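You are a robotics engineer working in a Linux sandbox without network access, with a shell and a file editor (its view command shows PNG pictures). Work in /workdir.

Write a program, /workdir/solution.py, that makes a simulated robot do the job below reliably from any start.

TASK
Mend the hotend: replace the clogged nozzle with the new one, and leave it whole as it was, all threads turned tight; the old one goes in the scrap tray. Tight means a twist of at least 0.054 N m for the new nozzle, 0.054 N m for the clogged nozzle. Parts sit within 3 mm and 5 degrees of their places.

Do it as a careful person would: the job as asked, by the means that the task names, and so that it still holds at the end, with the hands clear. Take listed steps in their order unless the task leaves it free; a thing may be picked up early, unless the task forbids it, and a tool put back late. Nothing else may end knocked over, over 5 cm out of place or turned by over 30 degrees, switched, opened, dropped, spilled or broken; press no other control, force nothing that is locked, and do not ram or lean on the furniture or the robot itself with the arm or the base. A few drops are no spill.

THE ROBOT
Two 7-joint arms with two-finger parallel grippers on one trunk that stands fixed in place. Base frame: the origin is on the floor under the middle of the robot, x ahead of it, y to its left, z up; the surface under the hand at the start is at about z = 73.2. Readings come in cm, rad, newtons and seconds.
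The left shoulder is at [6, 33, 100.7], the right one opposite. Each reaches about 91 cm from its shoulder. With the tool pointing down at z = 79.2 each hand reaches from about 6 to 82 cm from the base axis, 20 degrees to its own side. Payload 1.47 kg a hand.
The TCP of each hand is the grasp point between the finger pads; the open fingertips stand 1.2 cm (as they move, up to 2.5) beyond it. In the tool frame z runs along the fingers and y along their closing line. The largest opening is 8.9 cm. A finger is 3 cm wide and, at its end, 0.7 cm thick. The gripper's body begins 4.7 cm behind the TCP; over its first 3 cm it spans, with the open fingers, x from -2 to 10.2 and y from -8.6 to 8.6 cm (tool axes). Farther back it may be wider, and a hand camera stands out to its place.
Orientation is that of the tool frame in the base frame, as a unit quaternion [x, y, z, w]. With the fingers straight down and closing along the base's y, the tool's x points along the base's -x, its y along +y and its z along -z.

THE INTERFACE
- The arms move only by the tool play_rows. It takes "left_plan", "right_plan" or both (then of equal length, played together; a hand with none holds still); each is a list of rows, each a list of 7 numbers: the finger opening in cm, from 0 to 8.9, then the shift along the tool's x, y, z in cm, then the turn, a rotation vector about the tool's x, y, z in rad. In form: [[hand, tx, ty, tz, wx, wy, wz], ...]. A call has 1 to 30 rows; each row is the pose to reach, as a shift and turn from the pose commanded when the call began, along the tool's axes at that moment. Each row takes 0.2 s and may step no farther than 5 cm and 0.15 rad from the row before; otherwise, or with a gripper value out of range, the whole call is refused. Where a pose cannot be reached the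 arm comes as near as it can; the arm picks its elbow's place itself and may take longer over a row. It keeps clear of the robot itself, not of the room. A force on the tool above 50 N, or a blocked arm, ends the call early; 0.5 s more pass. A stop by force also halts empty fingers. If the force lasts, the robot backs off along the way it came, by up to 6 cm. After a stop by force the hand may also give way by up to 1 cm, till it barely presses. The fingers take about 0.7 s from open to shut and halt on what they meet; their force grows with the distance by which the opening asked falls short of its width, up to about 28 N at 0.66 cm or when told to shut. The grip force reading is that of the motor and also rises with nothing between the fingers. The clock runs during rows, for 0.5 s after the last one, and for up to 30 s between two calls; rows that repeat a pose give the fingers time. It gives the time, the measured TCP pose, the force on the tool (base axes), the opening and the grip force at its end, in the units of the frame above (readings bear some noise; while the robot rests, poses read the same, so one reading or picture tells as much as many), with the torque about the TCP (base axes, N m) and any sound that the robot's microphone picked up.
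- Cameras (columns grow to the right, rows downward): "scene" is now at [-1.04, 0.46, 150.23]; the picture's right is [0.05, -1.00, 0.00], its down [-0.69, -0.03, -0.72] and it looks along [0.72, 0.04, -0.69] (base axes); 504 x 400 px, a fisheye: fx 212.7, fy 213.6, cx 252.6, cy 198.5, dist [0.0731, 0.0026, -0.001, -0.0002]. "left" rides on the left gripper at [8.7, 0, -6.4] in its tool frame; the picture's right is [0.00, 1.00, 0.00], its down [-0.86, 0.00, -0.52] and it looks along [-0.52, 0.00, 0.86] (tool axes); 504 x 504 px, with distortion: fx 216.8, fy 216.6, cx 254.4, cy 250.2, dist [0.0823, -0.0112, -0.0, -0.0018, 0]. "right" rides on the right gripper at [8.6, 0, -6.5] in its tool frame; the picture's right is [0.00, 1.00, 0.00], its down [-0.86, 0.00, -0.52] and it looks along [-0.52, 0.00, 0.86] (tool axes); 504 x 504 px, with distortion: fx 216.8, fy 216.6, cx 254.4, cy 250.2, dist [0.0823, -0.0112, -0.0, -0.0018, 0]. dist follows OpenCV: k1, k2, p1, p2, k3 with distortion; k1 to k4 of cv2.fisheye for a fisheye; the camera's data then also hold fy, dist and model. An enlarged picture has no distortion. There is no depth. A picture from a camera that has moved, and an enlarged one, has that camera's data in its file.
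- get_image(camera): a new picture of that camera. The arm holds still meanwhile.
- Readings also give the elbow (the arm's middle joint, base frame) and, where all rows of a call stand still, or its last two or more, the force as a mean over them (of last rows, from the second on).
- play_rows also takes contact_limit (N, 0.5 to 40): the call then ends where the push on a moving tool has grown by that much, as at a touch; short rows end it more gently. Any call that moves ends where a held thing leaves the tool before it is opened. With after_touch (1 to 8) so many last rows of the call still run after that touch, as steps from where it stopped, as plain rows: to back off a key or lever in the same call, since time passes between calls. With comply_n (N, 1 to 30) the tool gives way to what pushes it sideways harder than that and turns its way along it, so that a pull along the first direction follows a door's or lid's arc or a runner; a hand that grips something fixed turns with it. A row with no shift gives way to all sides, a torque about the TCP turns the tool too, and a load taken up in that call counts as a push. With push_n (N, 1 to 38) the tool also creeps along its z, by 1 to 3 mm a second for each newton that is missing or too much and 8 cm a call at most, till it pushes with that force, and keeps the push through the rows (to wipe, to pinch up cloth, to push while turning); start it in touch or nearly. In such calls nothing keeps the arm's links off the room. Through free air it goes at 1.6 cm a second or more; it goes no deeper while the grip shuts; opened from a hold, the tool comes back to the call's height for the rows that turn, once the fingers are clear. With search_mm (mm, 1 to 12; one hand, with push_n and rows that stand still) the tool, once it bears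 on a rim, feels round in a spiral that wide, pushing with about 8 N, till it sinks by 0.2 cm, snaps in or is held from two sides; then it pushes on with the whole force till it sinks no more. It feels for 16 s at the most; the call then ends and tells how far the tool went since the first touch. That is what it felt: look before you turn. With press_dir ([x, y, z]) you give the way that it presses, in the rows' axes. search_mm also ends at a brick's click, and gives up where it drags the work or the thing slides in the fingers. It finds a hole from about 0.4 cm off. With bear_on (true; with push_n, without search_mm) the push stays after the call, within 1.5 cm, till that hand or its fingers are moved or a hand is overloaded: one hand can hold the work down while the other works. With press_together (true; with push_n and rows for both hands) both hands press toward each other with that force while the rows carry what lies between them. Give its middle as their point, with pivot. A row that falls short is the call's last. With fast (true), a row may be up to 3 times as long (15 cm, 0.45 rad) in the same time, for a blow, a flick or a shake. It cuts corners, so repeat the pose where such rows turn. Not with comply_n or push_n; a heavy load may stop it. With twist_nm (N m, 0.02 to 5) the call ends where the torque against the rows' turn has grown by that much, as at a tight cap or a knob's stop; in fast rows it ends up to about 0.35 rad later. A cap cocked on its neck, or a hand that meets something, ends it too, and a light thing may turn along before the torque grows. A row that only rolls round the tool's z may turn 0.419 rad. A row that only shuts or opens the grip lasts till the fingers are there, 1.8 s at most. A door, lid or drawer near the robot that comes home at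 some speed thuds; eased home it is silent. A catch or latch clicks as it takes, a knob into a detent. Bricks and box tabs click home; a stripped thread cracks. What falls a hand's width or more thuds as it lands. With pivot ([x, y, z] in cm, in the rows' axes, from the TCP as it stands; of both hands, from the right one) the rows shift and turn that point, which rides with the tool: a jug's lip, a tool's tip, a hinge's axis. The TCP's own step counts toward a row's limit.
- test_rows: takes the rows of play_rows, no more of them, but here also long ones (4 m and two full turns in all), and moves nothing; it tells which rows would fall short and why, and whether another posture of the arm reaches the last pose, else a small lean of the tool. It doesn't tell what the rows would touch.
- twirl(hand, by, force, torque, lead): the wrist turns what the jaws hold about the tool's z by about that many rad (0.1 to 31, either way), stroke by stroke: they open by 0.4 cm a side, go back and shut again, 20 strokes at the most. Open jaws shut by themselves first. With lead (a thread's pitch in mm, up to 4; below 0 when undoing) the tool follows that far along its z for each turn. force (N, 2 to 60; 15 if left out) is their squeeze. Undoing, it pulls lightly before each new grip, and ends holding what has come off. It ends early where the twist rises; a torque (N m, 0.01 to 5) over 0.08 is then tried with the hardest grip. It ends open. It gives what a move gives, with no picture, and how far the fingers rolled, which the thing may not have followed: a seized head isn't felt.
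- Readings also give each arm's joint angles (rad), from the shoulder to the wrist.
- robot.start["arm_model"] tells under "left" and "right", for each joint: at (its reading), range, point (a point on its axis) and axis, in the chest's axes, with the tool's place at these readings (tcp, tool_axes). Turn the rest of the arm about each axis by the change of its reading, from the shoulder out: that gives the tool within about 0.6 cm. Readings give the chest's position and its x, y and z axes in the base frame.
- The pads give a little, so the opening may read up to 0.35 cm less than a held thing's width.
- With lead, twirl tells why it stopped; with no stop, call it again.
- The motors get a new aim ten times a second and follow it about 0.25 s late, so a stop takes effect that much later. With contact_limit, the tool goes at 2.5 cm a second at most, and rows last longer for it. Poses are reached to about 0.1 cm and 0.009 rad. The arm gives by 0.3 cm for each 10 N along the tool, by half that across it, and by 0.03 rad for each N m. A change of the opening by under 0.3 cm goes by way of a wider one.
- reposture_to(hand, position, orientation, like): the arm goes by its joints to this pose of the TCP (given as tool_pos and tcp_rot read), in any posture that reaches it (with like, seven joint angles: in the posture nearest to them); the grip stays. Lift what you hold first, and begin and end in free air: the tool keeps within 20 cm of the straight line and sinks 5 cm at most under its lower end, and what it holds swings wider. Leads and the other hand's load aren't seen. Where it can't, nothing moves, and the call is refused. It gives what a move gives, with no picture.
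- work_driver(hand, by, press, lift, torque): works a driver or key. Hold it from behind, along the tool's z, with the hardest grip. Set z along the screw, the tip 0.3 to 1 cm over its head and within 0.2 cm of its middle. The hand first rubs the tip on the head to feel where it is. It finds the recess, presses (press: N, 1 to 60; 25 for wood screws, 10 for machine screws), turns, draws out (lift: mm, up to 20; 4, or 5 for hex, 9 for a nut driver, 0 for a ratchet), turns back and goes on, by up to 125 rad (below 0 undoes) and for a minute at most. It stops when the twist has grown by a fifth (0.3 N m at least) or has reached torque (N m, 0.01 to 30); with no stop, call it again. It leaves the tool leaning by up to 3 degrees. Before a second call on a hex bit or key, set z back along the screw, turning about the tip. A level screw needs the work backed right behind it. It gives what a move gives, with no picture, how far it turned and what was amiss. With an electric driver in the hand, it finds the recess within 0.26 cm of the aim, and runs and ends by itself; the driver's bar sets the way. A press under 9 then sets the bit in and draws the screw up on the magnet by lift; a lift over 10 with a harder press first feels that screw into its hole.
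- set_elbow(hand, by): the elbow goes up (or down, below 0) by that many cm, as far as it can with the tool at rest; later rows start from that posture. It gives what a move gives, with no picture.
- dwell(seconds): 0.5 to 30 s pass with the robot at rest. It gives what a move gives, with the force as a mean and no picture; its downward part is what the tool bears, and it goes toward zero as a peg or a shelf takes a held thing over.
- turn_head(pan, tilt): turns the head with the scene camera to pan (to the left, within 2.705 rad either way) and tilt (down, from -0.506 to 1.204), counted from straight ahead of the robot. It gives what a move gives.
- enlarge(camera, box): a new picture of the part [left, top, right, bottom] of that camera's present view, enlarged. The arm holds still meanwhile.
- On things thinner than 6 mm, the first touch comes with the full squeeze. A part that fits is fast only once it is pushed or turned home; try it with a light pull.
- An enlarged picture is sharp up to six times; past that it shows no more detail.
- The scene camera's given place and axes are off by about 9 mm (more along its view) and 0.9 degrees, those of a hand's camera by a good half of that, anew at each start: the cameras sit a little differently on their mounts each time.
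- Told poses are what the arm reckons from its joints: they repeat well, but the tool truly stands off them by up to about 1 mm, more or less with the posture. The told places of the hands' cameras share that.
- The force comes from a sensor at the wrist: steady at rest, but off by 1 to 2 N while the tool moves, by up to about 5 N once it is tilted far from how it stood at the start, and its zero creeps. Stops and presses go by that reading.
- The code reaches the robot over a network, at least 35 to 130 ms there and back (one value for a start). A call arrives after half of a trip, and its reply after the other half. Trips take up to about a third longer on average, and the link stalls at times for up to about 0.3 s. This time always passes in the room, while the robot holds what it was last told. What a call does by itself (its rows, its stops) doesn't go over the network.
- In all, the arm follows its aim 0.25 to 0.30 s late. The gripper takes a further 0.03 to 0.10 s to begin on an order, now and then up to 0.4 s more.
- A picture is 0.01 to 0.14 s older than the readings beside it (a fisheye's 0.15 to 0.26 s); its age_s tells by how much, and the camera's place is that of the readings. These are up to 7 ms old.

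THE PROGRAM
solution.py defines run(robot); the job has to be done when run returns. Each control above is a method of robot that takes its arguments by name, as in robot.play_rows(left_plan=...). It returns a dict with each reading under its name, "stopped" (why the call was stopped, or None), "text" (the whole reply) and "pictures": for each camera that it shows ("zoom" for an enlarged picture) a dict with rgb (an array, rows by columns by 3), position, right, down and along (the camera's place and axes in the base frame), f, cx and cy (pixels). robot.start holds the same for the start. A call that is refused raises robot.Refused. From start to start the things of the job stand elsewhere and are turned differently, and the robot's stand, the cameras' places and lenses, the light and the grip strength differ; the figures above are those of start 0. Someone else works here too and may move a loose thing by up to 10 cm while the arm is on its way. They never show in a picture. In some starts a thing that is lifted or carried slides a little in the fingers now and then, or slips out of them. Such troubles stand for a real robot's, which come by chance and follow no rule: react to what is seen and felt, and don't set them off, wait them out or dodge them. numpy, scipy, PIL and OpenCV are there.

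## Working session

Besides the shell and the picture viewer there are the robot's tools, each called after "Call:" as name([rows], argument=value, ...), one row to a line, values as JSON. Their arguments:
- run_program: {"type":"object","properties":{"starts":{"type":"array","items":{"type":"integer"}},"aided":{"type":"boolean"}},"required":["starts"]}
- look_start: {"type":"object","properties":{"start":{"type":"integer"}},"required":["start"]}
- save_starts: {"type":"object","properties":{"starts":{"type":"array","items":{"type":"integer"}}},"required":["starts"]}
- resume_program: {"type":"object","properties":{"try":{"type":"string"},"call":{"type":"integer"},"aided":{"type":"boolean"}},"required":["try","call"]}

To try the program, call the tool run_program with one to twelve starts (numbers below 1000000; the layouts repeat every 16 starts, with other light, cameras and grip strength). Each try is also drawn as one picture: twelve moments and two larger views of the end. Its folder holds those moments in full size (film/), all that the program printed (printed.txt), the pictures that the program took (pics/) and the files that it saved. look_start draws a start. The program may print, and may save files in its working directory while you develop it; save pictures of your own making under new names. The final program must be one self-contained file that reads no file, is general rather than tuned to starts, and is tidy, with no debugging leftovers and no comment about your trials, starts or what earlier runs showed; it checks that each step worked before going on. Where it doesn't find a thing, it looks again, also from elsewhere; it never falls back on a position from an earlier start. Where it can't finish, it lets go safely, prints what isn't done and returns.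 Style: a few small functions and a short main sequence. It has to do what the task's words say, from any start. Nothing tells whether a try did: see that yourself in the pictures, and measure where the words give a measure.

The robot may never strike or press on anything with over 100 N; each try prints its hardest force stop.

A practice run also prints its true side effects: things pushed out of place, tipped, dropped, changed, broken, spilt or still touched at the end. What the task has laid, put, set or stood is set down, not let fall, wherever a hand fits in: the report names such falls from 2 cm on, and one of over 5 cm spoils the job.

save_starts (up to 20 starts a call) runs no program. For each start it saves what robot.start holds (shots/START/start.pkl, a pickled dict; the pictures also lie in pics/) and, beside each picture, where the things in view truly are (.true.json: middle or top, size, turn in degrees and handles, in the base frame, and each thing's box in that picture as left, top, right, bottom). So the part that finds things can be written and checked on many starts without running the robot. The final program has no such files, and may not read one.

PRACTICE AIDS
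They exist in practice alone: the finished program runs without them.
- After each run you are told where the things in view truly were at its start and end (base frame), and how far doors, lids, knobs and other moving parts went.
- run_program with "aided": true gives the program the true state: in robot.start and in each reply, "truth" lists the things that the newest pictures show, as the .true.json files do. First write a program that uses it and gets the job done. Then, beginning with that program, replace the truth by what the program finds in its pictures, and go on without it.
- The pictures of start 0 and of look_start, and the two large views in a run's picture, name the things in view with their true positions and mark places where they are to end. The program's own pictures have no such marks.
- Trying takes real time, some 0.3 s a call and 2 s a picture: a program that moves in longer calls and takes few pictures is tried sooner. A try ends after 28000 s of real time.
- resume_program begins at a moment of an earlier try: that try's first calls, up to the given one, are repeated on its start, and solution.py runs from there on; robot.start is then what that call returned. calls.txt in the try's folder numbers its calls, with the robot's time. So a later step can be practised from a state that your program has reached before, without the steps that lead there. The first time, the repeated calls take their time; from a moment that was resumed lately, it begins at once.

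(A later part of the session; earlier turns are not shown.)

```bash
cd /workdir; ls dev runs | head -100; cat dev/build.sh; cat dev/f_steps.py
```

```text
dev:
a_motion.py
b_shapes.py
b_view.py
build.sh
c_view.py
d_plan.py
e_bench.py
errs.pkl
f_steps.py
fp.py
lg.sh
lib0.py
m.py
mont.py
mv.py
old_b_view.py
reg.py
reg2.py
snapm.py
sol_v1.py
sub.py
sv.py
tl.py
x_drop.py
x_jam.py
x_lay.py
x_lay1.py
x_near.py
x_toss.py
z_dev.py

runs:
002_start1
003_start0
004_start0
005_start3
006_start1
007_start1
008_start1
009_start1
010_start1
011_start1
012_start1
013_start0
013_start10
013_start11
013_start12
013_start14
013_start15
013_start2
013_start24
013_start3
013_start4
013_start7
013_start9
014_start0
014_start10
014_start4
014_start9
015_start0
016_start1
017_start0
017_start2
017_start4
017_start9
018_start0
019_start0
020_start2
021_start0
021_start10
021_start11
021_start15
021_start3
021_start9
022_start0
022_start10
022_start101
022_start102
022_start103
022_start104
022_start108
022_start109
023_start10
023_start101
023_start102
023_start104
023_start110
023_start111
024_start10
024_start101
024_start104
025_start10
025_start13
025_start2
025_start5
025_start6
025_start8
026_start12
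#!/bin/sh
cd /workdir; cat dev/a_motion.py dev/b_shapes.py dev/c_view.py dev/d_plan.py dev/e_bench.py dev/f_steps.py > solution.py
[ "$1" = final ] || cat dev/z_dev.py $1 >> solution.py
python3 -c "import solution" && wc -l solution.py


# Places for a held thing: each gives the tool frames that put it there.

def on_table(bench, shape, held, leans=((0, 0), (5, np.pi / 2), (5, -np.pi / 2))):
    """A thing that has to be laid down gets its top roughly toward the arm, a little differently each time."""
    hotend, places = bench.things[HOTEND][:3, 3], []
    costs = 0.1 * np.maximum(11 - bench.free_space(shape), 0) + 0.01 * norm(bench.mat - hotend, axis=1)
    costs += 0.04 * np.maximum(22 - bench.away_from(LEAFLET, bench.mat), 0)
    for _ in range(6):
        best = costs.argmin()
        places.append((costs[best], np.r_[bench.mat[best, :2], bench.table]))
        costs[norm(bench.mat - bench.mat[best], axis=1) < 6] = np.inf
    toward = turn(Z * DICE.uniform(-1.2, 1.2)) @ unit((bench.arm.shoulder - hotend) * (1, 1, 0))
    return [(cost - toward @ tool[:3, :3] @ held[:3, 2], tool)
            for cost, tool in placings(shape, held, places, [(0, yaw) for yaw in YAWS[::2]], leans)]


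def upright_on_table(bench, shape, held):
    return on_table(bench, shape, held, [(0, 0)])


def in_tray(bench, shape, held):
    places = [(0.1 * norm(p), apply(bench.things[TRAY], p + 0.4 * Z)) for p in grid((-2.5, -1, 0), (2.5, 1, 0), 2.4)]
    leans = [(lean ** 2, lean) for lean in np.radians(np.arange(-105, 106, 15))]
    return placings(shape, held, places, [(0, yaw) for yaw in YAWS[::2]], leans)


def on_seat(bench, shape, held):
    """A part goes back turned as it was, the duct only when held from above. A round one held askew may be turned."""
    seat, askew = bench.seats[shape], held[2, 2] > -0.8
    if askew and shape is DUCT:
        return []
    spins = [(0.02 * abs(by), heading(seat) + by) for by in (YAWS if askew or shape is NEW else [0])]
    heights = (THREAD, THREAD + 0.4) if shape is NEW else [0]
    return placings(shape, held, [(2 * height, apply(seat, Z * height)) for height in heights], spins, [(0, 0)])


def is_seated(bench, shape, frame, within=0.25):
    *aside, height = frame[:3, 3] - bench.seats[shape][:3, 3]
    return norm(aside) < within and -within < height < within + THREAD * (shape is NEW) and frame[2, 2] > np.cos(0.07)


# The steps.

def survey(bench):
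    """Raise both hands, find the hotend, choose the arm, true up its camera and find the other things."""
    arms = bench.arm, bench.idle
    for arm in arms:
        for place in (arm.tool[0, 3], 0.9 * arm.tool[1, 3], 122), (45, 21 * np.sign(arm.shoulder[1]), 128):
            arm.move(pose(place, pointing(0)), step=4)
    for tilt in (0, 0.3, -0.3):
        for arm in arms * bool(tilt):
            arm.move(pose(arm.tool[:3, 3], pointing(0, tilt)))
        wide = [arm.look() for arm in arms]
        bench.map_mat(wide)
        merit, hotend = bench.sight_in_any(HOTEND, wide)
        if merit > 0.04:
            break
    else:
        raise Trouble("the hotend is not to be found")
    leaflet = bench.sight(LEAFLET, wide)[1]
    left, right = (norm(a.shoulder - hotend[:3, 3]) - 0.3 * norm(a.shoulder - leaflet[:3, 3]) for a in arms)
    if left > right:
        bench.idle, bench.arm = arms
        wide.reverse()
    leaflet = spot(LEAFLET, wide[:1], apply(leaflet, LEAFLET.middle + grid((-11, -3, 0), (11, 3, 0), 0.4)),
                   leaflet[:3, :3] @ np.array([turn(Z * by) for by in np.radians(np.arange(-10, 11))]))[0][1]
    close = [arm.look(hotend[:3, 3], 70) for arm in (bench.arm, bench.idle)]
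    bench.things = {HOTEND: hotend, LEAFLET: leaflet, IDLE_HAND: bench.idle.tool}
    calibrate(bench, shifted(bench.sight(HOTEND, close[:1])[1], Z * SEAT_HEIGHTS[DUCT]))
    bench.things[LEAFLET] = fit(LEAFLET, leaflet, wide[:1], ON_TABLE)[1]
    facing = max((turn(Z * yaw) for yaw in YAWS[::6]), key=lambda rot: rot[:, 1] @ (leaflet - hotend)[:3, 3])
    bench.things[BACK] = pose(leaflet[:3, 3], facing)
    for shape in BLOCK, TRAY:
        share, frame = fit(shape, bench.sight(shape, close[:1])[1], close[:1], ON_TABLE, roam=6)
        if share > 0.3:
            bench.things[shape] = frame
    merit, frame = bench.sight_in_any(NEW, close)
    if merit > 0.04:
        bench.things[NEW] = frame


def calibrate(bench, duct):
    """Views of the duct from all round give both its frame and the camera's true place on the hand."""
    arm, views = bench.arm, []
    bench.things[DUCT] = duct
    home = np.arctan2(*(arm.shoulder - duct[:3, 3])[1::-1])
    for yaw, tilt in np.radians([(135, 0), (90, 20), (45, 0), (-45, 0), (-90, 20), (-135, 0)]):
        rot = pointing(home + yaw, tilt)
        tool = bench.choose([(up, pose(duct[:3, 3] + Z * (up + 6 * tilt), rot)) for up in (8, 10, 13)])
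        if tool is not None:
            bench.go(tool)
            views.append(arm.look(apply(duct, DUCT.middle), 13))
    if len(views) < 3:
        raise Trouble("the hotend is out of reach")
    frame = match_outline(DUCT, duct, views)
    for roam in 40, 20, 0:
        share, frame = fit(DUCT, frame, views, [1, 1, 1, 0, 0, 0.1], roam=roam, calibrate=True)
    if share < 0.25:
        raise Trouble("the fan duct is not as it should be")
    hotend = shifted(frame, -Z * SEAT_HEIGHTS[DUCT])
    bench.table, bench.things[HOTEND] = hotend[2, 3], hotend
    bench.seats = {shape: shifted(hotend, Z * height) for shape, height in SEAT_HEIGHTS.items()}
    bench.things.update({shape: bench.seats[shape] for shape in (DUCT, COVER, OLD)})


def reach_for(bench, shape, grasp):
    """Bring the open fingers round a thing, unless it has been moved."""
    arm = bench.arm
    arm.grip(shape.open)
    bench.go(grasp, HOVER)
    if not bench.still_there(shape):
        raise Trouble(f"the {shape.name} has moved")
    arm.move(above(grasp, 0.5), step=0.5, contact_limit=4)
    if apart(arm.tool, grasp)[0] < 0.8:
        arm.move(grasp, step=0.15, contact_limit=3)
    if apart(arm.tool, grasp)[0] > 0.3:
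        bench.blocked.append(grasp)
        raise Trouble(f"the fingers met something on the way to the {shape.name}")


def sweep(bench, shape):
    """With the back of a shut finger, push a thing that cannot be grasped where it lies into the open."""
    def passes(tool):
        steps = np.arange(1, stroke + 1)[:, None] * tool[:3, 1]
        return (distance(bench.others(shape), corners + 0.3 * Z + steps[:, None]).min() > -0.2
                and all(bench.room(shifted(tool, by), 0, shape) > 0 for by in steps))

    middle, corners = (apply(bench.things[shape], points) for points in (shape.middle, shape.corners))
    free = np.minimum(bench.free_space(shape), 6)
    for stroke in 6, 3:
        options = []
        for rot, aside in itertools.product(map(pointing, YAWS), (0, -0.6, 0.6, -1.2, 1.2)):
            _, across, down = ((corners - middle) @ rot).T
            start = middle + rot @ (aside, across.min() - 1.3, down.max() - fingertip(0) - 0.35)
            gain = free[norm(bench.mat - middle - stroke * rot[:, 1], axis=1).argmin()]
            options.append((0.3 * (abs(aside) - gain), pose(start, rot)))
        start = bench.choose(options, [0], test=passes)
        if start is not None:
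            break
    bench.arm.grip(0)
    bench.go(start, HOVER)
    bench.blocked.append(start)
    if not bench.move(start, step=0.5, contact_limit=4):
        bench.move(shifted(start, stroke * start[:3, 1]), step=0.4, contact_limit=5)
    bench.things[shape] = shifted(bench.things[shape], (bench.arm.tool - start)[:3, 3] * (1, 1, 0))
    bench.move(above(bench.arm.tool, HOVER), step=1)


def take(bench, shape, place):
    """Grasp a located thing so that it can go to the place, and lift it. Gives the place that the grasp suits."""
    arm, frame = bench.arm, bench.things[shape]
    gaps, mounted = (shape.width, shape.open), is_seated(bench, shape, frame, 0.45)
    for squeeze, place in [*itertools.product((0, 0.25), (place, upright_on_table)), (0.25, on_table)]:
        grasp = bench.choose(grasps(shape, frame), gaps, shape, lambda tool: bench.choose(
            place(bench, shape, squared(shape, inv(tool) @ frame)), gaps, shape, squeeze=squeeze) is not None, squeeze)
        if grasp is not None:
            break
    if grasp is None and apply(frame, shape.middle)[2] < bench.table + 4:
        sweep(bench, shape)
        raise Trouble(f"the fingers had no room round the {shape.name}")
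    reach_for(bench, shape, grasp)
    arm.grip(0)
    if abs(arm.gap - shape.width) > 0.35:
        raise Trouble(f"the fingers missed the {shape.name}")
    held = squared(shape, inv(arm.tool) @ frame)
    if shape in (OLD, NEW) and mounted:
        unscrew(bench, shape)
    bench.load, bench.grasped, bench.held = shape, held, held
    del bench.things[shape]
    bench.move(shifted(arm.tool, Z * HOVER), step=0.6)
    return place


def unscrew(bench, shape):
    for _ in range(5):
        why = bench.arm.twirl(-25)
        if "come off" in why:
            return
        if "nothing" in why:
            break
    raise Trouble(f"the {shape.name} did not come off its thread")


def put(bench, place):
    """Take the load to the place, lower it till it bears and let go."""
    shape = bench.load
    for _ in range(4):
        goal = bench.choose(place(bench, shape, bench.held), (shape.width, shape.open), squeeze=0.4)
        bench.go(goal, HOVER)
        if place is not in_tray or bench.still_there(TRAY):
            break
        bench.locate(TRAY)
    else:
        raise Trouble("the scrap tray does not stay in its place")
    target = goal @ bench.held
    bench.look_in_hand()
    if place is on_seat:
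        feel_home(bench, pose(bench.seats[shape][:3, 3], target[:3, :3]), *FITS[shape])
    else:
        lower(bench, target, 0.8, 2.5)
    let_go(bench)


def lower(bench, target, height, push):
    """Lower the load from this height over its target till it bears. Gives where it is, from the target."""
    goal = target @ inv(bench.held)
    if not bench.move(shifted(goal, Z * height), step=0.5, contact_limit=push + 2):
        bench.arm.settle(shifted(goal, Z * height))
    bench.move(shifted(goal, -Z * 2.5), step=0.15, contact_limit=push)
    return bench.arm.tool[:3, 3] - goal[:3, 3]


def feel_home(bench, target, push, rims):
    """Try where the part is most likely to go in, given each rim that it has passed or caught on."""
    offsets = grid((-0.3, -0.3, 0), (0.3, 0.3, 0), 0.02)
    belief = np.exp(-(norm(offsets, axis=1) / 0.09) ** 2) + 0.005
    fits, height = norm(offsets[:, None] - offsets, axis=2) < rims[-1][1], rims[0][0]
    for _ in range(12):
        aim = offsets[(fits @ belief).argmax()]
        *aside, height = aim + lower(bench, shifted(target, aim), height + 0.35, push)
        if height < rims[-1][0] - 0.33:
            return
        for level, play in rims:
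            passed = height < level - 0.33
            belief *= np.where((norm(offsets[:, :2] - aside, axis=1) < play + 0.1 * passed) == passed, 1, 0.1)
            if not passed:
                break
        bench.move(shifted(bench.arm.tool, Z * 0.35))
        bench.look_in_hand()
    raise Trouble(f"the {bench.load.name} does not go down into its place")


def let_go(bench):
    arm, shape = bench.arm, bench.load
    bench.things[shape], bench.load = arm.tool @ bench.held, None
    arm.grip(shape.open)
    bench.move(shifted(arm.tool, Z * HOVER), step=1)


def back_off(bench):
    """After a mishap, get the hand empty and into free air."""
    if not bench.load:
        bench.arm.grip(min(bench.arm.gap + 1.8, OPEN))
    bench.rise()
    if bench.load:
        put(bench, on_table)


def is_at(bench, shape, place):
    frame = bench.locate(shape)
    middle = apply(frame, shape.middle)
    if place is on_table:
        return bench.away_from(HOTEND, middle)[0] > shape.size / 2 + 1
    if place is in_tray:
        return np.all(abs(apply(inv(bench.things[TRAY]), middle)) < (5.5, 4, 2.8))
    return is_seated(bench, shape, frame)


def bring(bench, shape, place):
    """Move a thing to a place, unless a look shows that it has been set down there. Tells whether it had."""
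    if place is in_tray:
        bench.locate(TRAY)
    if is_at(bench, shape, place) and (place is on_table or shape not in bench.fallen):
        return True
    bench.fallen.discard(shape)
    put(bench, take(bench, shape, place))
    return False


def tighten(bench):
    """Turn the new nozzle till two calls in a row stop at the torque."""
    stops = 0
    for torque in TORQUES:
        stops = stops + 1 if "torque asked for" in bench.arm.twirl(30, torque=torque) else 0
        if stops == 2:
            return
    raise Trouble("the new nozzle does not get tight")


def screw_in(bench):
    """Set the new nozzle on its thread and turn it tight. Tells whether it is then right down."""
    if not bring(bench, NEW, on_seat):
        return False
    upright = [option for option in grasps(NEW, shifted(bench.seats[NEW], Z * THREAD)) if option[0] < 0.01]
    reach_for(bench, NEW, bench.choose(upright, (NEW.width, NEW.open), NEW, squeeze=0.25))
    tighten(bench)
    back_off(bench)
    if bench.locate(NEW)[2, 3] - bench.seats[NEW][2, 3] < 0.75 * THREAD:
        return True
    put(bench, take(bench, NEW, on_seat))
    return False


def withdraw(bench):
    """Set down whatever is still held right below, and take the hand well clear of the hotend."""
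    if bench.load:
        bench.move(shifted(bench.arm.tool, Z * (bench.table - bench.arm.tool[2, 3])), step=0.5, contact_limit=3)
        let_go(bench)
    bench.go(bench.choose(viewpoints(apply(bench.seats[DUCT], Z * 8), 24, bench.arm.mount)))


def insist(bench, step, *arguments):
    """Repeat a step till it tells that its end is reached."""
    patience, reason = 12, "the result is not as it should be"
    while patience > 0 and not bench.load:
        patience -= 1
        try:
            if step(bench, *arguments):
                return
        except (Trouble, bench.arm.robot.Refused) as trouble:
            print(f"Setback: {trouble}.")
            patience, reason = patience - 3 * isinstance(trouble, Lost), trouble
            with contextlib.suppress(Trouble, bench.arm.robot.Refused):
                back_off(bench)
    raise Trouble(reason)


STEPS = [("take off the fan duct", bring, DUCT, on_table), ("take off the heater cover", bring, COVER, on_table),
         ("put the clogged nozzle in the scrap tray", bring, OLD, in_tray), ("screw in the new nozzle", screw_in),
         ("refit the heater cover", bring, COVER, on_seat), ("refit the fan duct", bring, DUCT, on_seat)]


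def run(robot):
    bench, left = Bench(robot), list(STEPS)
    try:
        survey(bench)
        while left:
            insist(bench, *left[0][1:])
            left.pop(0)
        print("The hotend is mended.")
    except (Trouble, robot.Refused) as trouble:
        print(f"Stopped: {trouble}. Not done: {'; '.join(step[0] for step in left)}.")
    if bench.seats:
        with contextlib.suppress(Trouble, robot.Refused):
            withdraw(bench)
```

```bash
cd /workdir; cat dev/e_bench.py; cat dev/x_jam.py
```

```text
class Bench:
    """What is known of the bench, and the working arm's moves over it."""

    def __init__(self, robot):
        self.arm, self.idle = Arm(robot, "left"), Arm(robot, "right")
        self.table, self.things, self.seats, self.fallen, self.blocked = TABLE, {}, {}, set(), []
        self.load = self.grasped = self.held = self.mat = self.space = None

    # Moving among the things.

    def others(self, *spared):
        return [item for item in self.things.items() if item[0] not in spared]

    def away_from(self, shape, points):
        return shape.distance(apply(inv(self.things[shape]), np.atleast_2d(points)))

    def free_space(self, shape):
        """How much room a thing would have round each point of the mat."""
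        return np.minimum(self.space, distance(self.others(shape), self.mat + Z) - 1)

    def room(self, tool, gap, spared=None, floor=0.0):
        """The room that the hand has to spare; below 0 it may touch.

        With a floor, the hand is to be in free air: its load counts too, and the leaflet gets a wide berth.
        """
        _, points, needed = hand(round(gap, 1))
        if floor and self.load:
            points = np.vstack([points, apply(self.held, self.load.corners[::3])])
            needed = np.r_[needed, np.zeros(len(points) - len(needed))]
        points = apply(tool, points)
        over_table = (points[:, 2] - needed).min() - self.table - floor
        if over_table < -0.5:
            return over_table
        room = min((distance([thing], points) - needed).min() - 1.5 * (floor and thing[0] is LEAFLET)
                   for thing in self.others(spared))
        return min(room, over_table) if over_table < 0 else room

    def choose(self, options, gaps=(), spared=None, test=None, squeeze=0.0):
        """The cheapest tool frame within reach, or None. With gaps it lies among the things, else in free air."""
        best, least = None, np.inf
        options = [(cost + 0.04 * apart(tool, self.arm.tool)[1], tool) for cost, tool in options]
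        for cost, tool in sorted(options, key=lambda option: option[0]):
            if cost > least:
                break
            if any(np.all(np.less(apart(tool, tried), (1.5, 0.3))) for tried in self.blocked[-4:]):
                continue
            room = min((self.room(tool, gap, spared) for gap in gaps), default=9)
            free = above(tool, HOVER * bool(gaps))
            if room < -squeeze or self.room(free, max(gaps, default=self.arm.gap), spared, floor=4) < 0.8:
                continue
            cost += 0.5 * max(0.8 - room, 0) + 30 * max(-room, 0)
            if cost < least and all(self.arm.posture(f) is not None for f in (tool, free)) and (not test or test(tool)):
                best, least = tool, cost
        return best

    def clear(self, start, end):
        """Whether the hand and the forearm have room all the way between two postures."""
        for joints in np.linspace(start, end, int(np.abs(end - start).max() / 0.08) + 3)[1:-1]:
            tool, points, _ = self.arm.chain(joints)
            forearm = np.linspace(points[3], points[4], 6)
            if self.room(tool, self.arm.gap, floor=3) < 0.3 or distance(self.others(), forearm).min() < 7:
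                return False
        return True

    def go(self, goal, hover=0.0):
        """Travel through free air to the goal, or so far above it, by way of higher places if need be."""
        if goal is None:
            raise NoWay("there is no room for the hand within its reach")
        arm, goal = self.arm, above(goal, hover)
        stops = [shifted(frame, (Z + 0.4 * unit((arm.shoulder - frame[:3, 3]) * (1, 1, 0))) * rise)
                 for rise in (5, 12, 22) for frame in (arm.tool, goal)]
        stops = [(frame, arm.posture(frame)) for frame in stops + [goal]]
        *stops, end = [stop for stop in stops if stop[1] is not None]
        for route in (r + (end,) for count in range(3) for r in itertools.permutations(stops, count)):
            postures = [arm.joints] + [joints for _, joints in route]
            if all(map(self.clear, postures, postures[1:])):
                for stop in route:
                    stopped = arm.travel(*stop)
                    self.check_load()
                    if stopped:
                        raise Trouble("the arm was stopped on its way")
                return
        raise NoWay("there is no free way for the arm")

    def move(self, goal, **options):
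        stopped = self.arm.move(goal, **options)
        self.check_load()
        return stopped

    def check_load(self):
        if self.load and self.arm.gap < self.load.width - 0.45:
            lost, self.load = self.load, None
            frame = self.arm.tool @ self.held
            self.things[lost] = shifted(frame, Z * (self.table - frame[2, 3]))
            self.fallen.add(lost)
            raise Trouble(f"the {lost.name} slipped out of the fingers")

    def rise(self):
        """Go straight up till the hand and its load are in free air."""
        for by in np.arange(0, 13.0):
            goal = shifted(self.arm.tool, Z * by)
            if self.room(goal, self.arm.gap, floor=4) > 1.2:
                break
        if by:
            self.move(goal, step=0.8)

    # Finding things.

    def sight(self, shape, views):
        """Where over the mat the thing most seems to be in all of these views: (merit, frame)."""
        margin, step = (18, 1.5) if shape is LEAFLET else (4 * bool(shape.hold), min(0.6, shape.size / 10))
        places = grid(self.mat.min(0) - (margin, margin, 0), self.mat.max(0) + (margin, margin, 0), step)
        places[:, 2] = self.table
        heights = np.arange(0.7, 7, 0.7) if shape.hold and len(views) > 1 else [shape.middle[2]]
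        return spot(shape, views, np.vstack([places + Z * height for height in heights]), rests(shape))[0]

    def sight_in_any(self, shape, views):
        return max((self.sight(shape, [view]) for view in views), key=lambda found: found[0])

    def map_mat(self, views):
        """Note the points of the mat, and the free space round each."""
        places = grid((10, -70, self.table), (110, 70, self.table), 1)
        seen = np.max([view.shows("mat", places) for view in views], axis=0).reshape(101, 141) > 0.7
        labels = cv2.connectedComponents(seen.astype(np.uint8), connectivity=4)[1]
        if not labels.any():
            raise Trouble("the mat is not in sight")
        mat = labels == np.bincount(labels[labels > 0]).argmax()
        self.mat, self.space = places[mat.ravel()], cv2.distanceTransform(mat.astype(np.uint8), cv2.DIST_L2, 5)[mat]

    def look_at(self, target, reach, width=None, unlike=()):
        """A view of the target from a side that is not that of the given views."""
        def suits(tool):
            eye = apply(tool, self.arm.mount[:3, 3])
            return (all(unit(eye - target) @ unit(view.eye() - target) < 0.8 for view in unlike)
                    and distance(fixed, target + unit(eye - target) * np.arange(3, 16.0)[:, None]).min() > 0.8)

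        fixed = self.others(DUCT, COVER, OLD, NEW, TRAY)
        self.go(self.choose(viewpoints(target, reach, self.arm.mount), test=suits))
        return self.arm.look(target, width) if width else self.arm.look()

    def guesses(self, shape):
        """Where a thing may be: where it was last, on its seat, then what wider views from several sides suggest."""
        yield from [known[shape] for known in (self.things, self.seats) if shape in known]
        for ruled_out in self.others(shape, IDLE_HAND, BACK), []:
            views = []
            for _ in range(3):
                views.append(self.look_at(apply(self.things[HOTEND], Z * 10), 22, unlike=views))
                for group in [[view, views[-1]] for view in views[:-1]] + [views[-1:]]:
                    for view in group:
                        view.blank(ruled_out)
                    merit, frame = self.sight(shape, group)
                    if merit > 0.04:
                        yield frame
                        ruled_out.append((shape, frame))

    def recognise(self, shape, guess, views):
        """The best fit near a guess, with the thing upright, on its side, upside down or leaning: (merit, frame)."""
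        x, y, _ = apply(guess, shape.middle)
        places = grid((x - 4, y - 4, self.table), (x + 4, y + 4, self.table + 11), shape.size / 14)
        found = spot(shape, views, places[self.away_from(HOTEND, places) > 0], rests(shape), self.table - 0.4)
        starts = [guess]
        for up, count in (1, 1), (0, 3), (-1, 1):
            frames = [frame for _, frame in found if round(frame[2, 2]) == up]
            starts += [match_outline(shape, frame, views) for frame in frames[:count]]
        options = {"others": self.others(shape), "roam": 15}
        merit, frame = best_fit(shape, starts, views, (LEVEL, FREE) if shape.hold else [LEVEL], **options)
        if shape.hold and 0.05 < merit < 0.35:
            starts = [frame] + [match_outline(shape, start, views, (X, Y, Z)) for start in [frame] + starts[1:]]
            merit, frame = best_fit(shape, starts, views, (LEVEL, FREE), **options)
        return merit, right_way_round(shape, frame, views) if shape in (COVER, DUCT) and frame[2, 2] < 0.9 else frame

    def locate(self, shape):
        """Find a loose thing's frame in two close views."""
        if not self.load and self.arm.opening < OPEN:
            self.arm.grip(OPEN)
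        for guess in self.guesses(shape):
            views = []
            with contextlib.suppress(NoWay):
                for _ in range(2):
                    views.append(self.look_at(apply(guess, shape.middle), 14 + shape.size, shape.size + 7, views))
                merit, frame = self.recognise(shape, guess, views)
                if merit > 0.28 and apply(frame, shape.corners)[:, 2].min() > self.table - 0.6:
                    self.things[shape] = shape.turned_like(frame, self.things.get(shape, frame))
                    return self.things[shape]
        raise Lost(f"the {shape.name} is not to be found")

    def still_there(self, shape):
        frame = self.things[shape]
        view = self.arm.look(apply(frame, shape.middle), shape.size + 5)
        merit, now = best_fit(shape, [frame], [view], [ON_TABLE], others=self.others(shape), roam=9)
        return merit > 0.08 and apart(frame, now)[0] < 0.2 + shape.size / 25

    def look_in_hand(self):
        """See how the load lies in the fingers. One view judges depth badly, so a slide is taken as mostly upright."""
        shape, grip = self.load, Z * self.load.hold[0]
        view = self.arm.look(apply(self.arm.tool @ self.held, shape.middle), shape.size + 3.5)
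        places = apply(view.tool, grid((-2.5, 0, 0), (2.5, 0, 5), 0.2))
        rots = np.array([view.tool[:3, :3] @ turn(Y * a) @ self.held[:3, :3] for a in np.arange(-1.2, 1.3, 0.2)])
        starts = [shifted(view.tool @ self.held, -Z * by) for by in (0, 0.8, 1.6, 2.4)]
        starts += [frame for _, frame in spot(shape, [view], places, rots)[:2]]
        merit, frame = best_fit(shape, starts, [view], (SLID, TIPPED), axes=view.tool[:3, :3], roam=9)
        if merit > 0.12:
            ray = unit(apply(frame, grip) - view.eye())
            slide, stiff = apply(frame, grip) - apply(view.tool @ self.grasped, grip), ray * (16, 16, 1)
            self.held = inv(view.tool) @ shifted(frame, -ray * (stiff @ slide) / (stiff @ ray + 1.5))
_rng = np.random.default_rng(int(time.time() * 1000) % 2**31); _done = set()
def jam(b, shape):
    if shape in _done: return True
    B = b.things[BLOCK]; side = max((-1, 1), key=lambda s: b.free_space(shape)[norm(b.mat - apply(B, (0, 6 * s, 0)), axis=1).argmin()])
    spins = [(_rng.random(), y) for y in YAWS]; x = _rng.uniform(-3, 3)
    place = lambda b, s, held: placings(s, held, [(0, np.r_[apply(B, (x, 6 * side, 0))[:2], b.table])], spins, [(0, np.pi / 2), (0, -np.pi / 2)])
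    b.locate(shape); got = take(b, shape, place); put(b, got)
    if got is not place: return False
    m = apply(b.locate(shape), shape.middle); way = -side * B[:3, 1]
    tools = [pose(np.r_[(m - way * 3.2)[:2], b.table + 2.85], pointing(heading(B) + y)) for y in (0, np.pi)]
    T = b.choose([(0, t) for t in tools], [0]); b.arm.grip(0); b.go(T, HOVER); b.move(T, step=.5, contact_limit=4)
    b.move(shifted(T, way * 5.2), step=.3, contact_limit=1.5); b.move(shifted(b.arm.tool, -way * .5)); b.move(above(b.arm.tool, HOVER))
    b.things[shape] = shifted(b.things[shape], way * 3); _done.add(shape); log('XXXX jammed', shape.name)
    return True
jam.__name__ = 'jam'
STEPS[3:3] = [('jam', jam, NEW)]
STEPS[5:5] = [('jam', jam, COVER)]
```

```bash
cd /workdir; cat dev/a_motion.py dev/d_plan.py; cat dev/z_dev.py | head -80; cat dev/lg.sh; grep -c sweep runs/038_*/log.txt
```

```text
"""Mend the hotend: duct and cover off, clogged nozzle into the scrap tray, new nozzle in and tight, cover and duct on.

Things are found by colour and measured by laying their edges on enlarged pictures of the working hand's camera.
A step is repeated till a look shows that it has worked. Lengths are in cm, angles in rad, frames are 4 x 4 matrices.
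"""
import contextlib
import functools
import itertools

import cv2
import numpy as np
from numpy.linalg import inv, norm
from scipy.optimize import minimize
from scipy.spatial.transform import Rotation

X, Y, Z = np.eye(3)
OPEN, TABLE, HOVER = 8.9, 73.2, 6.0
# The twist asked for in each call, in N m. The lower one is for a weak grip; it too is over the 0.054 that is tight.
TORQUES = [0.08] * 4 + [0.068] * 3
DICE = np.random.default_rng(0)
YAWS = np.radians(np.arange(-180, 180, 15))
# How far a fit may shift along and turn about x, y and z.
ON_TABLE, LEVEL, FREE = [1, 1, 0, 0, 0, 0.15], [0.3, 0.3, 0.3, 0, 0, 0.15], [0.3, 0.3, 0.3, 0.2, 0.2, 0.2]
SLID, TIPPED = [0.3, 0.05, 0.3, 0, 0, 0], [0.3, 0.05, 0.3, 0, 0.3, 0]
CAMERA_SLACK = [0.5, 0.5, 0.5, 0.012, 0.012, 0.012]
# Ranges of log(red / green), log(blue / green) and log(brightest of the three), each taken against the mat's.
COLOURS = {"mat": ((-0.1, -0.1, -1.2), (0.1, 0.1, 1)), "white": ((0.1, -0.02, -0.35), (0.45, 0.3, 9)),
           "teal": ((-2, 0.05, -1.8), (-0.12, 0.4, 1.2)), "red": ((0.8, -0.3, -1.8), (4, 0.4, 2)),
           "blue": ((-1, 0.45, -1.3), (0.2, 2, 2)), "brass": ((0.15, -4, -1.5), (1.1, -0.25, 3)),
           "black": ((0.1, -0.5, -9), (2, 0.4, -0.8)), "bright": ((0.1, -0.02, 0.4), (0.45, 0.3, 9))}


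class Trouble(Exception):
    """A step did not work."""


class NoWay(Trouble):
    """The hand cannot get where it is wanted."""


class Lost(Trouble):
    """A search from all sides did not find the thing."""


def turn(vector):
    return cv2.Rodrigues(np.asarray(vector, float))[0]


def turn_of(rot):
    return Rotation.from_matrix(rot).as_rotvec()


def unit(vector):
    return vector / norm(vector, axis=-1, keepdims=True)


def swing(a, b):
    """The least turn that takes direction a to direction b."""
    axis = np.cross(a, b)
    size = norm(axis)
    return axis / max(size, 1e-9) * np.arctan2(size, a @ b)


def pose(pos, rot=np.eye(3)):
    frame = np.eye(4)
    frame[:3, :3], frame[:3, 3] = rot, pos
    return frame


def apply(frame, points):
    return np.asarray(points) @ frame[:3, :3].T + frame[:3, 3]


def shifted(frame, by):
    return pose(frame[:3, 3] + by, frame[:3, :3])


def above(tool, by):
    """The tool's frame drawn back as steeply as it can be without a shift along the closing line."""
    return shifted(tool, by * unit(Z - tool[2, 1] * tool[:3, 1]))


def apart(a, b):
    """The distance and the angle between two frames."""
    return norm(a[:3, 3] - b[:3, 3]), norm(turn_of(a[:3, :3].T @ b[:3, :3]))


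def heading(frame):
    return np.arctan2(frame[1, 0], frame[0, 0])


def pointing(yaw, tilt=0.0):
    """Fingers down, the camera looking toward yaw; a tilt above 0 lowers the camera."""
    return turn(Z * yaw) @ turn(Y * (np.pi - tilt))


def fingertip(gap):
    """How far the fingertips stand beyond the TCP."""
    return np.interp(gap, [0, 1.4, 2.2, 3.2, 5, 6.6, 8.9], [2.45, 2.5, 2.5, 2.45, 2.25, 1.93, 1.2])


class Arm:
    def __init__(self, robot, side):
        self.robot, self.side = robot, side
        self.model = {k: np.array(v) for k, v in robot.start["arm_model"][side].items()}
        self.chest = pose(robot.start["chest position"], np.array(robot.start["chest axes"]).T)
        self.shoulder = apply(self.chest, self.model["point"][0])
        self.read(robot.start)
        self.opening = OPEN
        self.mount = inv(self.tool) @ camera_frame(robot.start["pictures"][side])
        self.camera_error, self.mat_colour, self.lens = np.eye(4), None, None

    def read(self, reply):
        rot = Rotation.from_quat(reply[self.side + "_tcp_rot"]).as_matrix()
        self.tool = pose(reply[self.side + "_tool_pos"], rot)
        self.joints = np.array(reply[self.side + "_joint angles"])
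        self.gap = reply[self.side + "_finger_gap"]
        return reply

    def chain(self, joints):
        """The tool's frame and each joint's point and axis."""
        frame, points, axes = self.chest, [], []
        for point, axis, by in zip(self.model["point"], self.model["axis"], joints - self.model["at"]):
            points.append(apply(frame, point))
            axes.append(frame[:3, :3] @ axis)
            rot = turn(unit(axis) * by)
            frame = frame @ pose(point - rot @ point, rot)
        return frame @ pose(self.model["tcp"], self.model["tool_axes"].T), np.array(points), np.array(axes)

    def posture(self, goal):
        """Joint angles for a tool frame, with the elbow up, or None."""
        joints = np.array([0, 0.4, 0, 1.5, 0, 1.1, 0])
        freedom = np.array([1, 1, 0.02, 1, 1, 1, 0])
        for _ in range(60):
            tool, points, axes = self.chain(joints)
            tip, along = tool[:3, 3], tool[:3, 2]
            error = np.r_[(goal[:3, 3] - tip) / 30, swing(along, goal[:3, 2])]
            size = norm(error)
            if size < 1e-3:
                break
            slope = np.hstack([np.cross(axes, tip - points) / 30, axes - np.outer(axes @ along, along)]).T
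            step = freedom * (slope.T @ np.linalg.solve(slope * freedom @ slope.T + 1e-3 * np.eye(6), error))
            joints = joints + step * min(1, 0.2 / np.abs(step).max())
        joints[6] = turn_of(goal[:3, :3] @ tool[:3, :3].T) @ axes[6]
        low, high = self.model["range"].T
        within = np.all((joints > low + 0.1) & (joints < high - 0.1)) and joints[3] > 0.35
        return joints if size < 1e-3 and within else None

    def travel(self, goal, joints, splits=3):
        """Go by the joints, in shorter stretches if the robot will not go all the way at once. Tells of a stop."""
        try:
            reply = self.robot.reposture_to(hand=self.side, position=goal[:3, 3].tolist(), like=joints.tolist(),
                                            orientation=Rotation.from_matrix(goal[:3, :3]).as_quat().tolist())
        except self.robot.Refused:
            if not splits:
                raise
            halfway = (self.joints + joints) / 2
            return self.travel(self.chain(halfway)[0], halfway, splits - 1) or self.travel(goal, joints, splits - 1)
        return bool(self.read(reply)["stopped"])

    def play(self, rows, **options):
        rows = [[float(self.opening), *map(float, row)] for row in rows]
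        return self.read(self.robot.play_rows(**{self.side + "_plan": rows}, **options))

    def move(self, goal, step=2.0, **options):
        """Go along a straight line; tells whether something stopped the move."""
        way = inv(self.tool) @ goal
        way = np.r_[way[:3, 3], turn_of(way[:3, :3])]
        count = int(np.clip(np.ceil(max(norm(way[:3]) / step, norm(way[3:]) / 0.12)), 1, 30))
        return bool(self.play([way * (i + 1) / count for i in range(count)], **options)["stopped"])

    def grip(self, opening):
        self.opening = opening
        self.play(np.zeros((3, 6)))

    def settle(self, goal):
        for _ in range(3):
            miss, angle = apart(self.tool, goal)
            if (miss < 0.025 and angle < 0.006) or self.move(goal, contact_limit=5):
                return

    def twirl(self, by, **options):
        """Gives why the turning stopped, if it did."""
        reply = self.robot.twirl(hand=self.side, by=by, force=30, lead=float(np.sign(by)), **options)
        return self.read(reply)["stopped"] or ""

    def look(self, target=None, width=None):
        """The camera's whole picture, or an enlarged one of so many cm round the target."""
        self.read(self.robot.dwell(seconds=0.5))
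        if target is None:
            picture = self.robot.get_image(camera=self.side)["pictures"][self.side]
            if self.lens is None:
                red, green, blue = picture["rgb"].astype(float).transpose(2, 0, 1)
                greenish = (green > 1.05 * red) & (green > blue) & (green > 50)
                self.mat_colour = np.median(picture["rgb"][greenish], axis=0)
                self.lens = View(picture, self)
            return View(picture, self)
        target = apply(self.lens.told @ inv(self.tool @ self.mount), target)
        side = int(np.clip(width * self.lens.scale(target), 84, 400))
        left, top = np.clip(self.lens.project(target) - side / 2, 0, len(self.lens.rgb) - side).astype(int).tolist()
        reply = self.robot.enlarge(camera=self.side, box=[left, top, left + side, top + side])
        return View(reply["pictures"]["zoom"], self)


# Ways to look at, grasp and place things: lists of (cost, tool frame).

def rests(shape):
    """The turns in which a thing may rest."""
    spins = np.array([turn(Z * yaw) for yaw in YAWS])
    if shape.hold is None:
        return np.array([turn(Z * yaw) for yaw in np.radians(np.arange(0, 360 if shape is LEAFLET else 180, 6))])
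    if shape.round:
        return np.array([np.eye(3), *(spins @ turn(X * np.pi / 2)), *[turn(X * np.pi)] * (shape is COVER)])
    return np.vstack([spins[:12], spins @ turn(X * np.pi / 2), spins[:12] @ turn(X * np.pi)])


def viewpoints(target, reach, mount):
    ways = itertools.product(YAWS[::2], (0, -0.3, 0.3, -0.6), (1, 1.3, 1.7))
    return [(abs(tilt) + far, pose(target - pointing(yaw, tilt) @ apply(mount, Z * reach * far), pointing(yaw, tilt)))
            for yaw, tilt, far in ways]


def grasps(shape, frame):
    """Each with the closing line across the thing, and as nearly from above its top as may be."""
    axis, (height, depth) = frame[:3, 2], shape.hold
    if axis[2] < -0.5:
        height = 2 * shape.middle[2] - height
    across = np.cross(axis, Z) if shape.round else frame[:3, 0]
    yaws = np.arctan2(across[1], across[0]) + np.array([-0.5, 0.5]) * np.pi
    options = []
    for yaw, tilt, aside in itertools.product(YAWS if shape.round and abs(axis[2]) > 0.97 else yaws,
                                              np.radians([0, -10, 10, -20, 20, -30, 30, -45, -60]),
                                              (0, -0.4, 0.4, -0.7, 0.7, -0.9, 0.9, -1.1, 1.1)):
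        rot = pointing(yaw, tilt)
        if abs(across[2]) > 0.1:
            rot = turn(swing(rot[:, 1], across * np.sign(across @ rot[:, 1]))) @ rot
        tool = pose(apply(frame, Z * height) - rot @ (aside, 0, fingertip(shape.width) - depth), rot)
        options.append((2 * tilt ** 2 + 2 * np.arccos(np.clip(-rot[:, 2] @ axis, -1, 1)) ** 2 + abs(aside), tool))
    return options


def squared(shape, held):
    """A thing's frame in the tool's, once the pads have squared and centred it."""
    axis, point = held[:3, 2 if shape.round else 0], Z * shape.hold[0]
    rot = turn(swing(axis, unit(axis * ((1, 0, 1) if shape.round else Y)))) @ held[:3, :3]
    return pose(apply(held, point) * (1, 0, 1) - rot @ point, rot)


def placings(shape, held, places, spins, leans):
    """Each of the three lists holds (cost, value). Spin is the thing's heading, lean its angle from upright."""
    upright = np.arctan2(-held[0, 2], -held[2, 2])
    own = heading(pointing(0, upright) @ held[:3, :3])
    options = []
    for (spin_cost, spin), (lean_cost, lean) in itertools.product(spins, leans):
        rot = pointing(spin - own, upright + lean)
        frame = pose(np.zeros(3), rot) @ held
        foot = np.r_[apply(frame, shape.middle)[:2], apply(frame, shape.corners)[:, 2].min()]
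        if rot[2, 2] < 0.1:
            options += [(cost + spin_cost + lean_cost, pose(place - foot, rot)) for cost, place in places]
    return options


import pickle, time, os
np.set_printoptions(suppress=True, precision=2, linewidth=200)
DBG = dict(n=0, calls=0, truth={}, bench=None, clock=0)
def _wrap(owner, name, after=None, before=None):
    old = owner[name] if isinstance(owner, dict) else getattr(owner, name)
    def new(*a, **k):
        if before: before(*a, **k)
        t = time.process_time(); r = old(*a, **k); DBG['dt'] = time.process_time() - t
        if after: after(r, *a, **k)
        return r
    if isinstance(owner, dict): owner[name] = new
    else: setattr(owner, name, new)
def log(*a): print('[%d %.0f]' % (DBG['calls'], DBG['clock']), *a, file=LOG, flush=True)
LOG = open('log.txt', 'w') if os.getcwd() != '/workdir' else None
_print = print
def print(*a, **k):
    _print(*a, **k)
    if 'file' not in k: _print('!!', *a, file=LOG, flush=True)
class Spy:
    def __init__(s, robot): s.r = robot
    def __getattr__(s, k):
        f = getattr(s.r, k)
        if k in ('start', 'Refused'): return f
        def g(**kw):
            DBG['calls'] += 1
            try: r = f(**kw)
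            except s.r.Refused as e: DBG['calls'] -= 1; log('    refused', k, str(e)[:100]); raise
            DBG['clock'] = r.get('clock', DBG['clock']); DBG['last'] = r
            if 'clock' in r: DBG['read'] = r
            for t in r.get('truth') or []: DBG['truth'][t['name']] = t
            if k in ('get_image', 'enlarge'): DBG['pic'] = list(r['pictures'].values())[0]
            if k == 'twirl' or r.get('stopped') or r.get('sound'):
                side = DBG['bench'].arm.side
                if 'as much as was asked' not in str(r.get('stopped')) or kw.get('contact_limit') in (4, 4.5, 7, 16): log('   ', k, kw.get('contact_limit', ''), 'stopped:', str(r.get('stopped'))[:150], r.get('fingers rolled', ''), 'z', r[side + '_tool_pos'][2], 'F', r[side + '_wrist_force'], 'gap', r[side + '_finger_gap'])
            return r
        return g
def _looked(v, arm, *a):
    DBG['n'] += 1; v.n = DBG['n']; b = DBG['bench']
    pickle.dump(dict(pic=DBG['pic'], tool=v.tool, mount=arm.mount, gap=arm.gap, err=arm.camera_error.copy(), mat=arm.mat_colour, truth=DBG['last'].get('truth'), side=arm.side,
        things={s.name: f for s, f in b.things.items()}, table=b.table), open('v%03d.pkl' % v.n, 'wb'))
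_wrap(Arm, 'look', _looked)
def _err(shape, F):
    t = DBG['truth'].get(shape.name)
    return '%s %s' % (apply(F, shape.middle) - t['centre'], t.get('tilt')) if t and 'centre' in t else ''
def _best(r, shape, starts, views, slacks, **k):
    m, F = r; kind = 'hand' if 'axes' in k else 'fit'
    extra = 'slid %s' % (apply(inv(views[0].tool) @ F, Z * shape.hold[0]) - apply(DBG['bench'].grasped, Z * shape.hold[0])) if kind == 'hand' else ''
    log(' ', kind, shape.name, 'v', [v.n for v in views], 'merit %.2f' % m, 'at', F[:3, 3], 'axis', F[:3, 2], 'hd %.0f' % np.degrees(heading(F)), 'shift', apply(F, shape.middle) - apply(starts[0], shape.middle), extra, 'err', _err(shape, F), '%.1fs' % DBG['dt'])
    pickle.dump((shape.name, starts, [v.n for v in views], F, m), open('f%03d.pkl' % views[-1].n, 'wb'))
_wrap(globals(), 'best_fit', _best)
_wrap(Bench, 'sight', lambda r, b, shape, views, *a, **k: log('  sight', shape.name, [v.n for v in views], '%.2f' % r[0], r[1][:3, 3], '%.0f' % np.degrees(heading(r[1])), '%.1fs' % DBG['dt']))
_wrap(globals(), 'fit', lambda r, shape, *a, **k: log('  fit', shape.name, '%.2f' % r[0], r[1][:3, 3], '%.1f' % np.degrees(heading(r[1]))) if k.get('calibrate') or k.get('roam') == 6 or shape is LEAFLET else None)
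def _ori(T): return 'yaw %.0f tilt %.0f' % (np.degrees(np.arctan2(-T[0, 1], T[1, 1]) * 1), np.degrees(np.arcsin(-T[2, 0])))
_wrap(globals(), 'reach_for', before=lambda b, s, g: log('reach', s.name, None if g is None else '%s %s room %.2f' % (g[:3, 3], _ori(g), b.room(g, s.open, s))))
_wrap(globals(), 'let_go', before=lambda b: log('let go', b.load.name, (b.arm.tool @ b.held)[:3, 3], _ori(b.arm.tool)))
_wrap(Bench, 'choose', lambda r, *a, **k: log('  slow choose %.1fs' % DBG['dt']) if DBG['dt'] > 3 else None)
_wrap(Bench, '__init__', lambda r, b, robot: DBG.update(bench=b))
_wrap(globals(), 'insist', before=lambda b, step, *a: log('=====', step.__name__, *[getattr(x, 'name', None) or getattr(x, '__name__', x) for x in a]))
_wrap(globals(), 'lower', lambda r, b, target, h, push: log('   lower', b.load.name, 'aim', target[:2, 3], 'got', r, 'F', DBG['read'][b.arm.side + '_wrist_force']))
_wrap(Bench, 'look_in_hand', lambda r, b: log('      held', apply(b.held, Z * b.load.hold[0]), 'pitch %.1f' % np.degrees(np.arctan2(-b.held[0, 2], -b.held[2, 2])), 'err', _err(b.load, b.arm.tool @ b.held)))
def _carry(arm, goal, joints, splits=3):
    b = DBG['bench']
    if b.load:
        hull = cv2.convexHull(b.mat[:, :2].astype(np.float32))
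        P = np.array([apply(arm.chain(j)[0] @ b.held, b.load.middle) for j in np.linspace(arm.joints, joints, 15)])
        log('   carry', b.load.name, 'edge %.0f' % min(cv2.pointPolygonTest(hull, (float(p[0]), float(p[1])), True) for p in P), 'top %.0f' % (P[:, 2].max() - b.table), 'way %.0f' % norm(np.diff(P, axis=0), axis=1).sum())
_wrap(Arm, 'travel', before=_carry)
_wrap(globals(), 'sweep', lambda r, b, s: log('sweep', s.name, b.blocked[-1][:3, 3], 'way', b.blocked[-1][:2, 1], 'to', b.arm.tool[:3, 3], '%.1fs' % DBG['dt']))
_run = run
def run(robot):
    _run(Spy(robot)); log('end')
#!/bin/sh
# lg.sh RUN from to [pattern] : log lines between two call numbers, shortened
awk -v a=$2 -v b=$3 '{ if ($0 ~ /^\[/) { n=substr($1,2)+0 }; if (n>=a && n<=b) print }' /workdir/runs/$1/log.txt | grep -E "${4:-.}" | sed -E 's/ +/ /g; s/\[ /[/g; s/ \]/]/g; s/ [0-9.]+s$//; s/^\[([0-9]+) [0-9]+\]/\1/; s/clogged nozzle/OLD/; s/new nozzle/NEW/; s/heater cover/COV/; s/fan duct/DUCT/; s/axis \[-?0\. -?0\. 1\.\]//' | cut -c1-200
runs/038_start0/log.txt:0
runs/038_start3/log.txt:0
runs/038_start5/log.txt:0
runs/038_start7/log.txt:0
```

```bash
cd /workdir; for s in 0 3 5 7; do echo == $s; tail -n 22 runs/038_start$s/printed.txt | cut -c1-200; done
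```

```text
== 0
Setback: the fingers met something on the way to the new nozzle.
Setback: the fingers met something on the way to the new nozzle.
Setback: the fingers met something on the way to the new nozzle.
Setback: the fingers met something on the way to the new nozzle.
Setback: the fingers met something on the way to the new nozzle.
Setback: the fingers met something on the way to the new nozzle.
Setback: the fingers met something on the way to the new nozzle.
Setback: the fingers met something on the way to the new nozzle.
Setback: the fingers met something on the way to the new nozzle.
Setback: the fingers met something on the way to the new nozzle.
Setback: the fingers met something on the way to the new nozzle.
Setback: the fingers met something on the way to the new nozzle.
Stopped: the fingers met something on the way to the new nozzle. Not done: screw in the new nozzle; jam; refit the heater cover; refit the fan duct.
== 3
Setback: there is no room for the hand within its reach.
Setback: there is no room for the hand within its reach.
Setback: there is no room for the hand within its reach.
Setback: there is no room for the hand within its reach.
Setback: there is no room for the hand within its reach.
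Setback: there is no room for the hand within its reach.
Setback: there is no room for the hand within its reach.
Setback: there is no room for the hand within its reach.
Setback: there is no room for the hand within its reach.
Setback: there is no room for the hand within its reach.
Setback: there is no room for the hand within its reach.
Stopped: there is no room for the hand within its reach. Not done: jam; screw in the new nozzle; jam; refit the heater cover; refit the fan duct.
== 5
Stopped: the result is not as it should be. Not done: jam; refit the heater cover; refit the fan duct.
== 7
Stopped: the result is not as it should be. Not done: jam; refit the heater cover; refit the fan duct.
```

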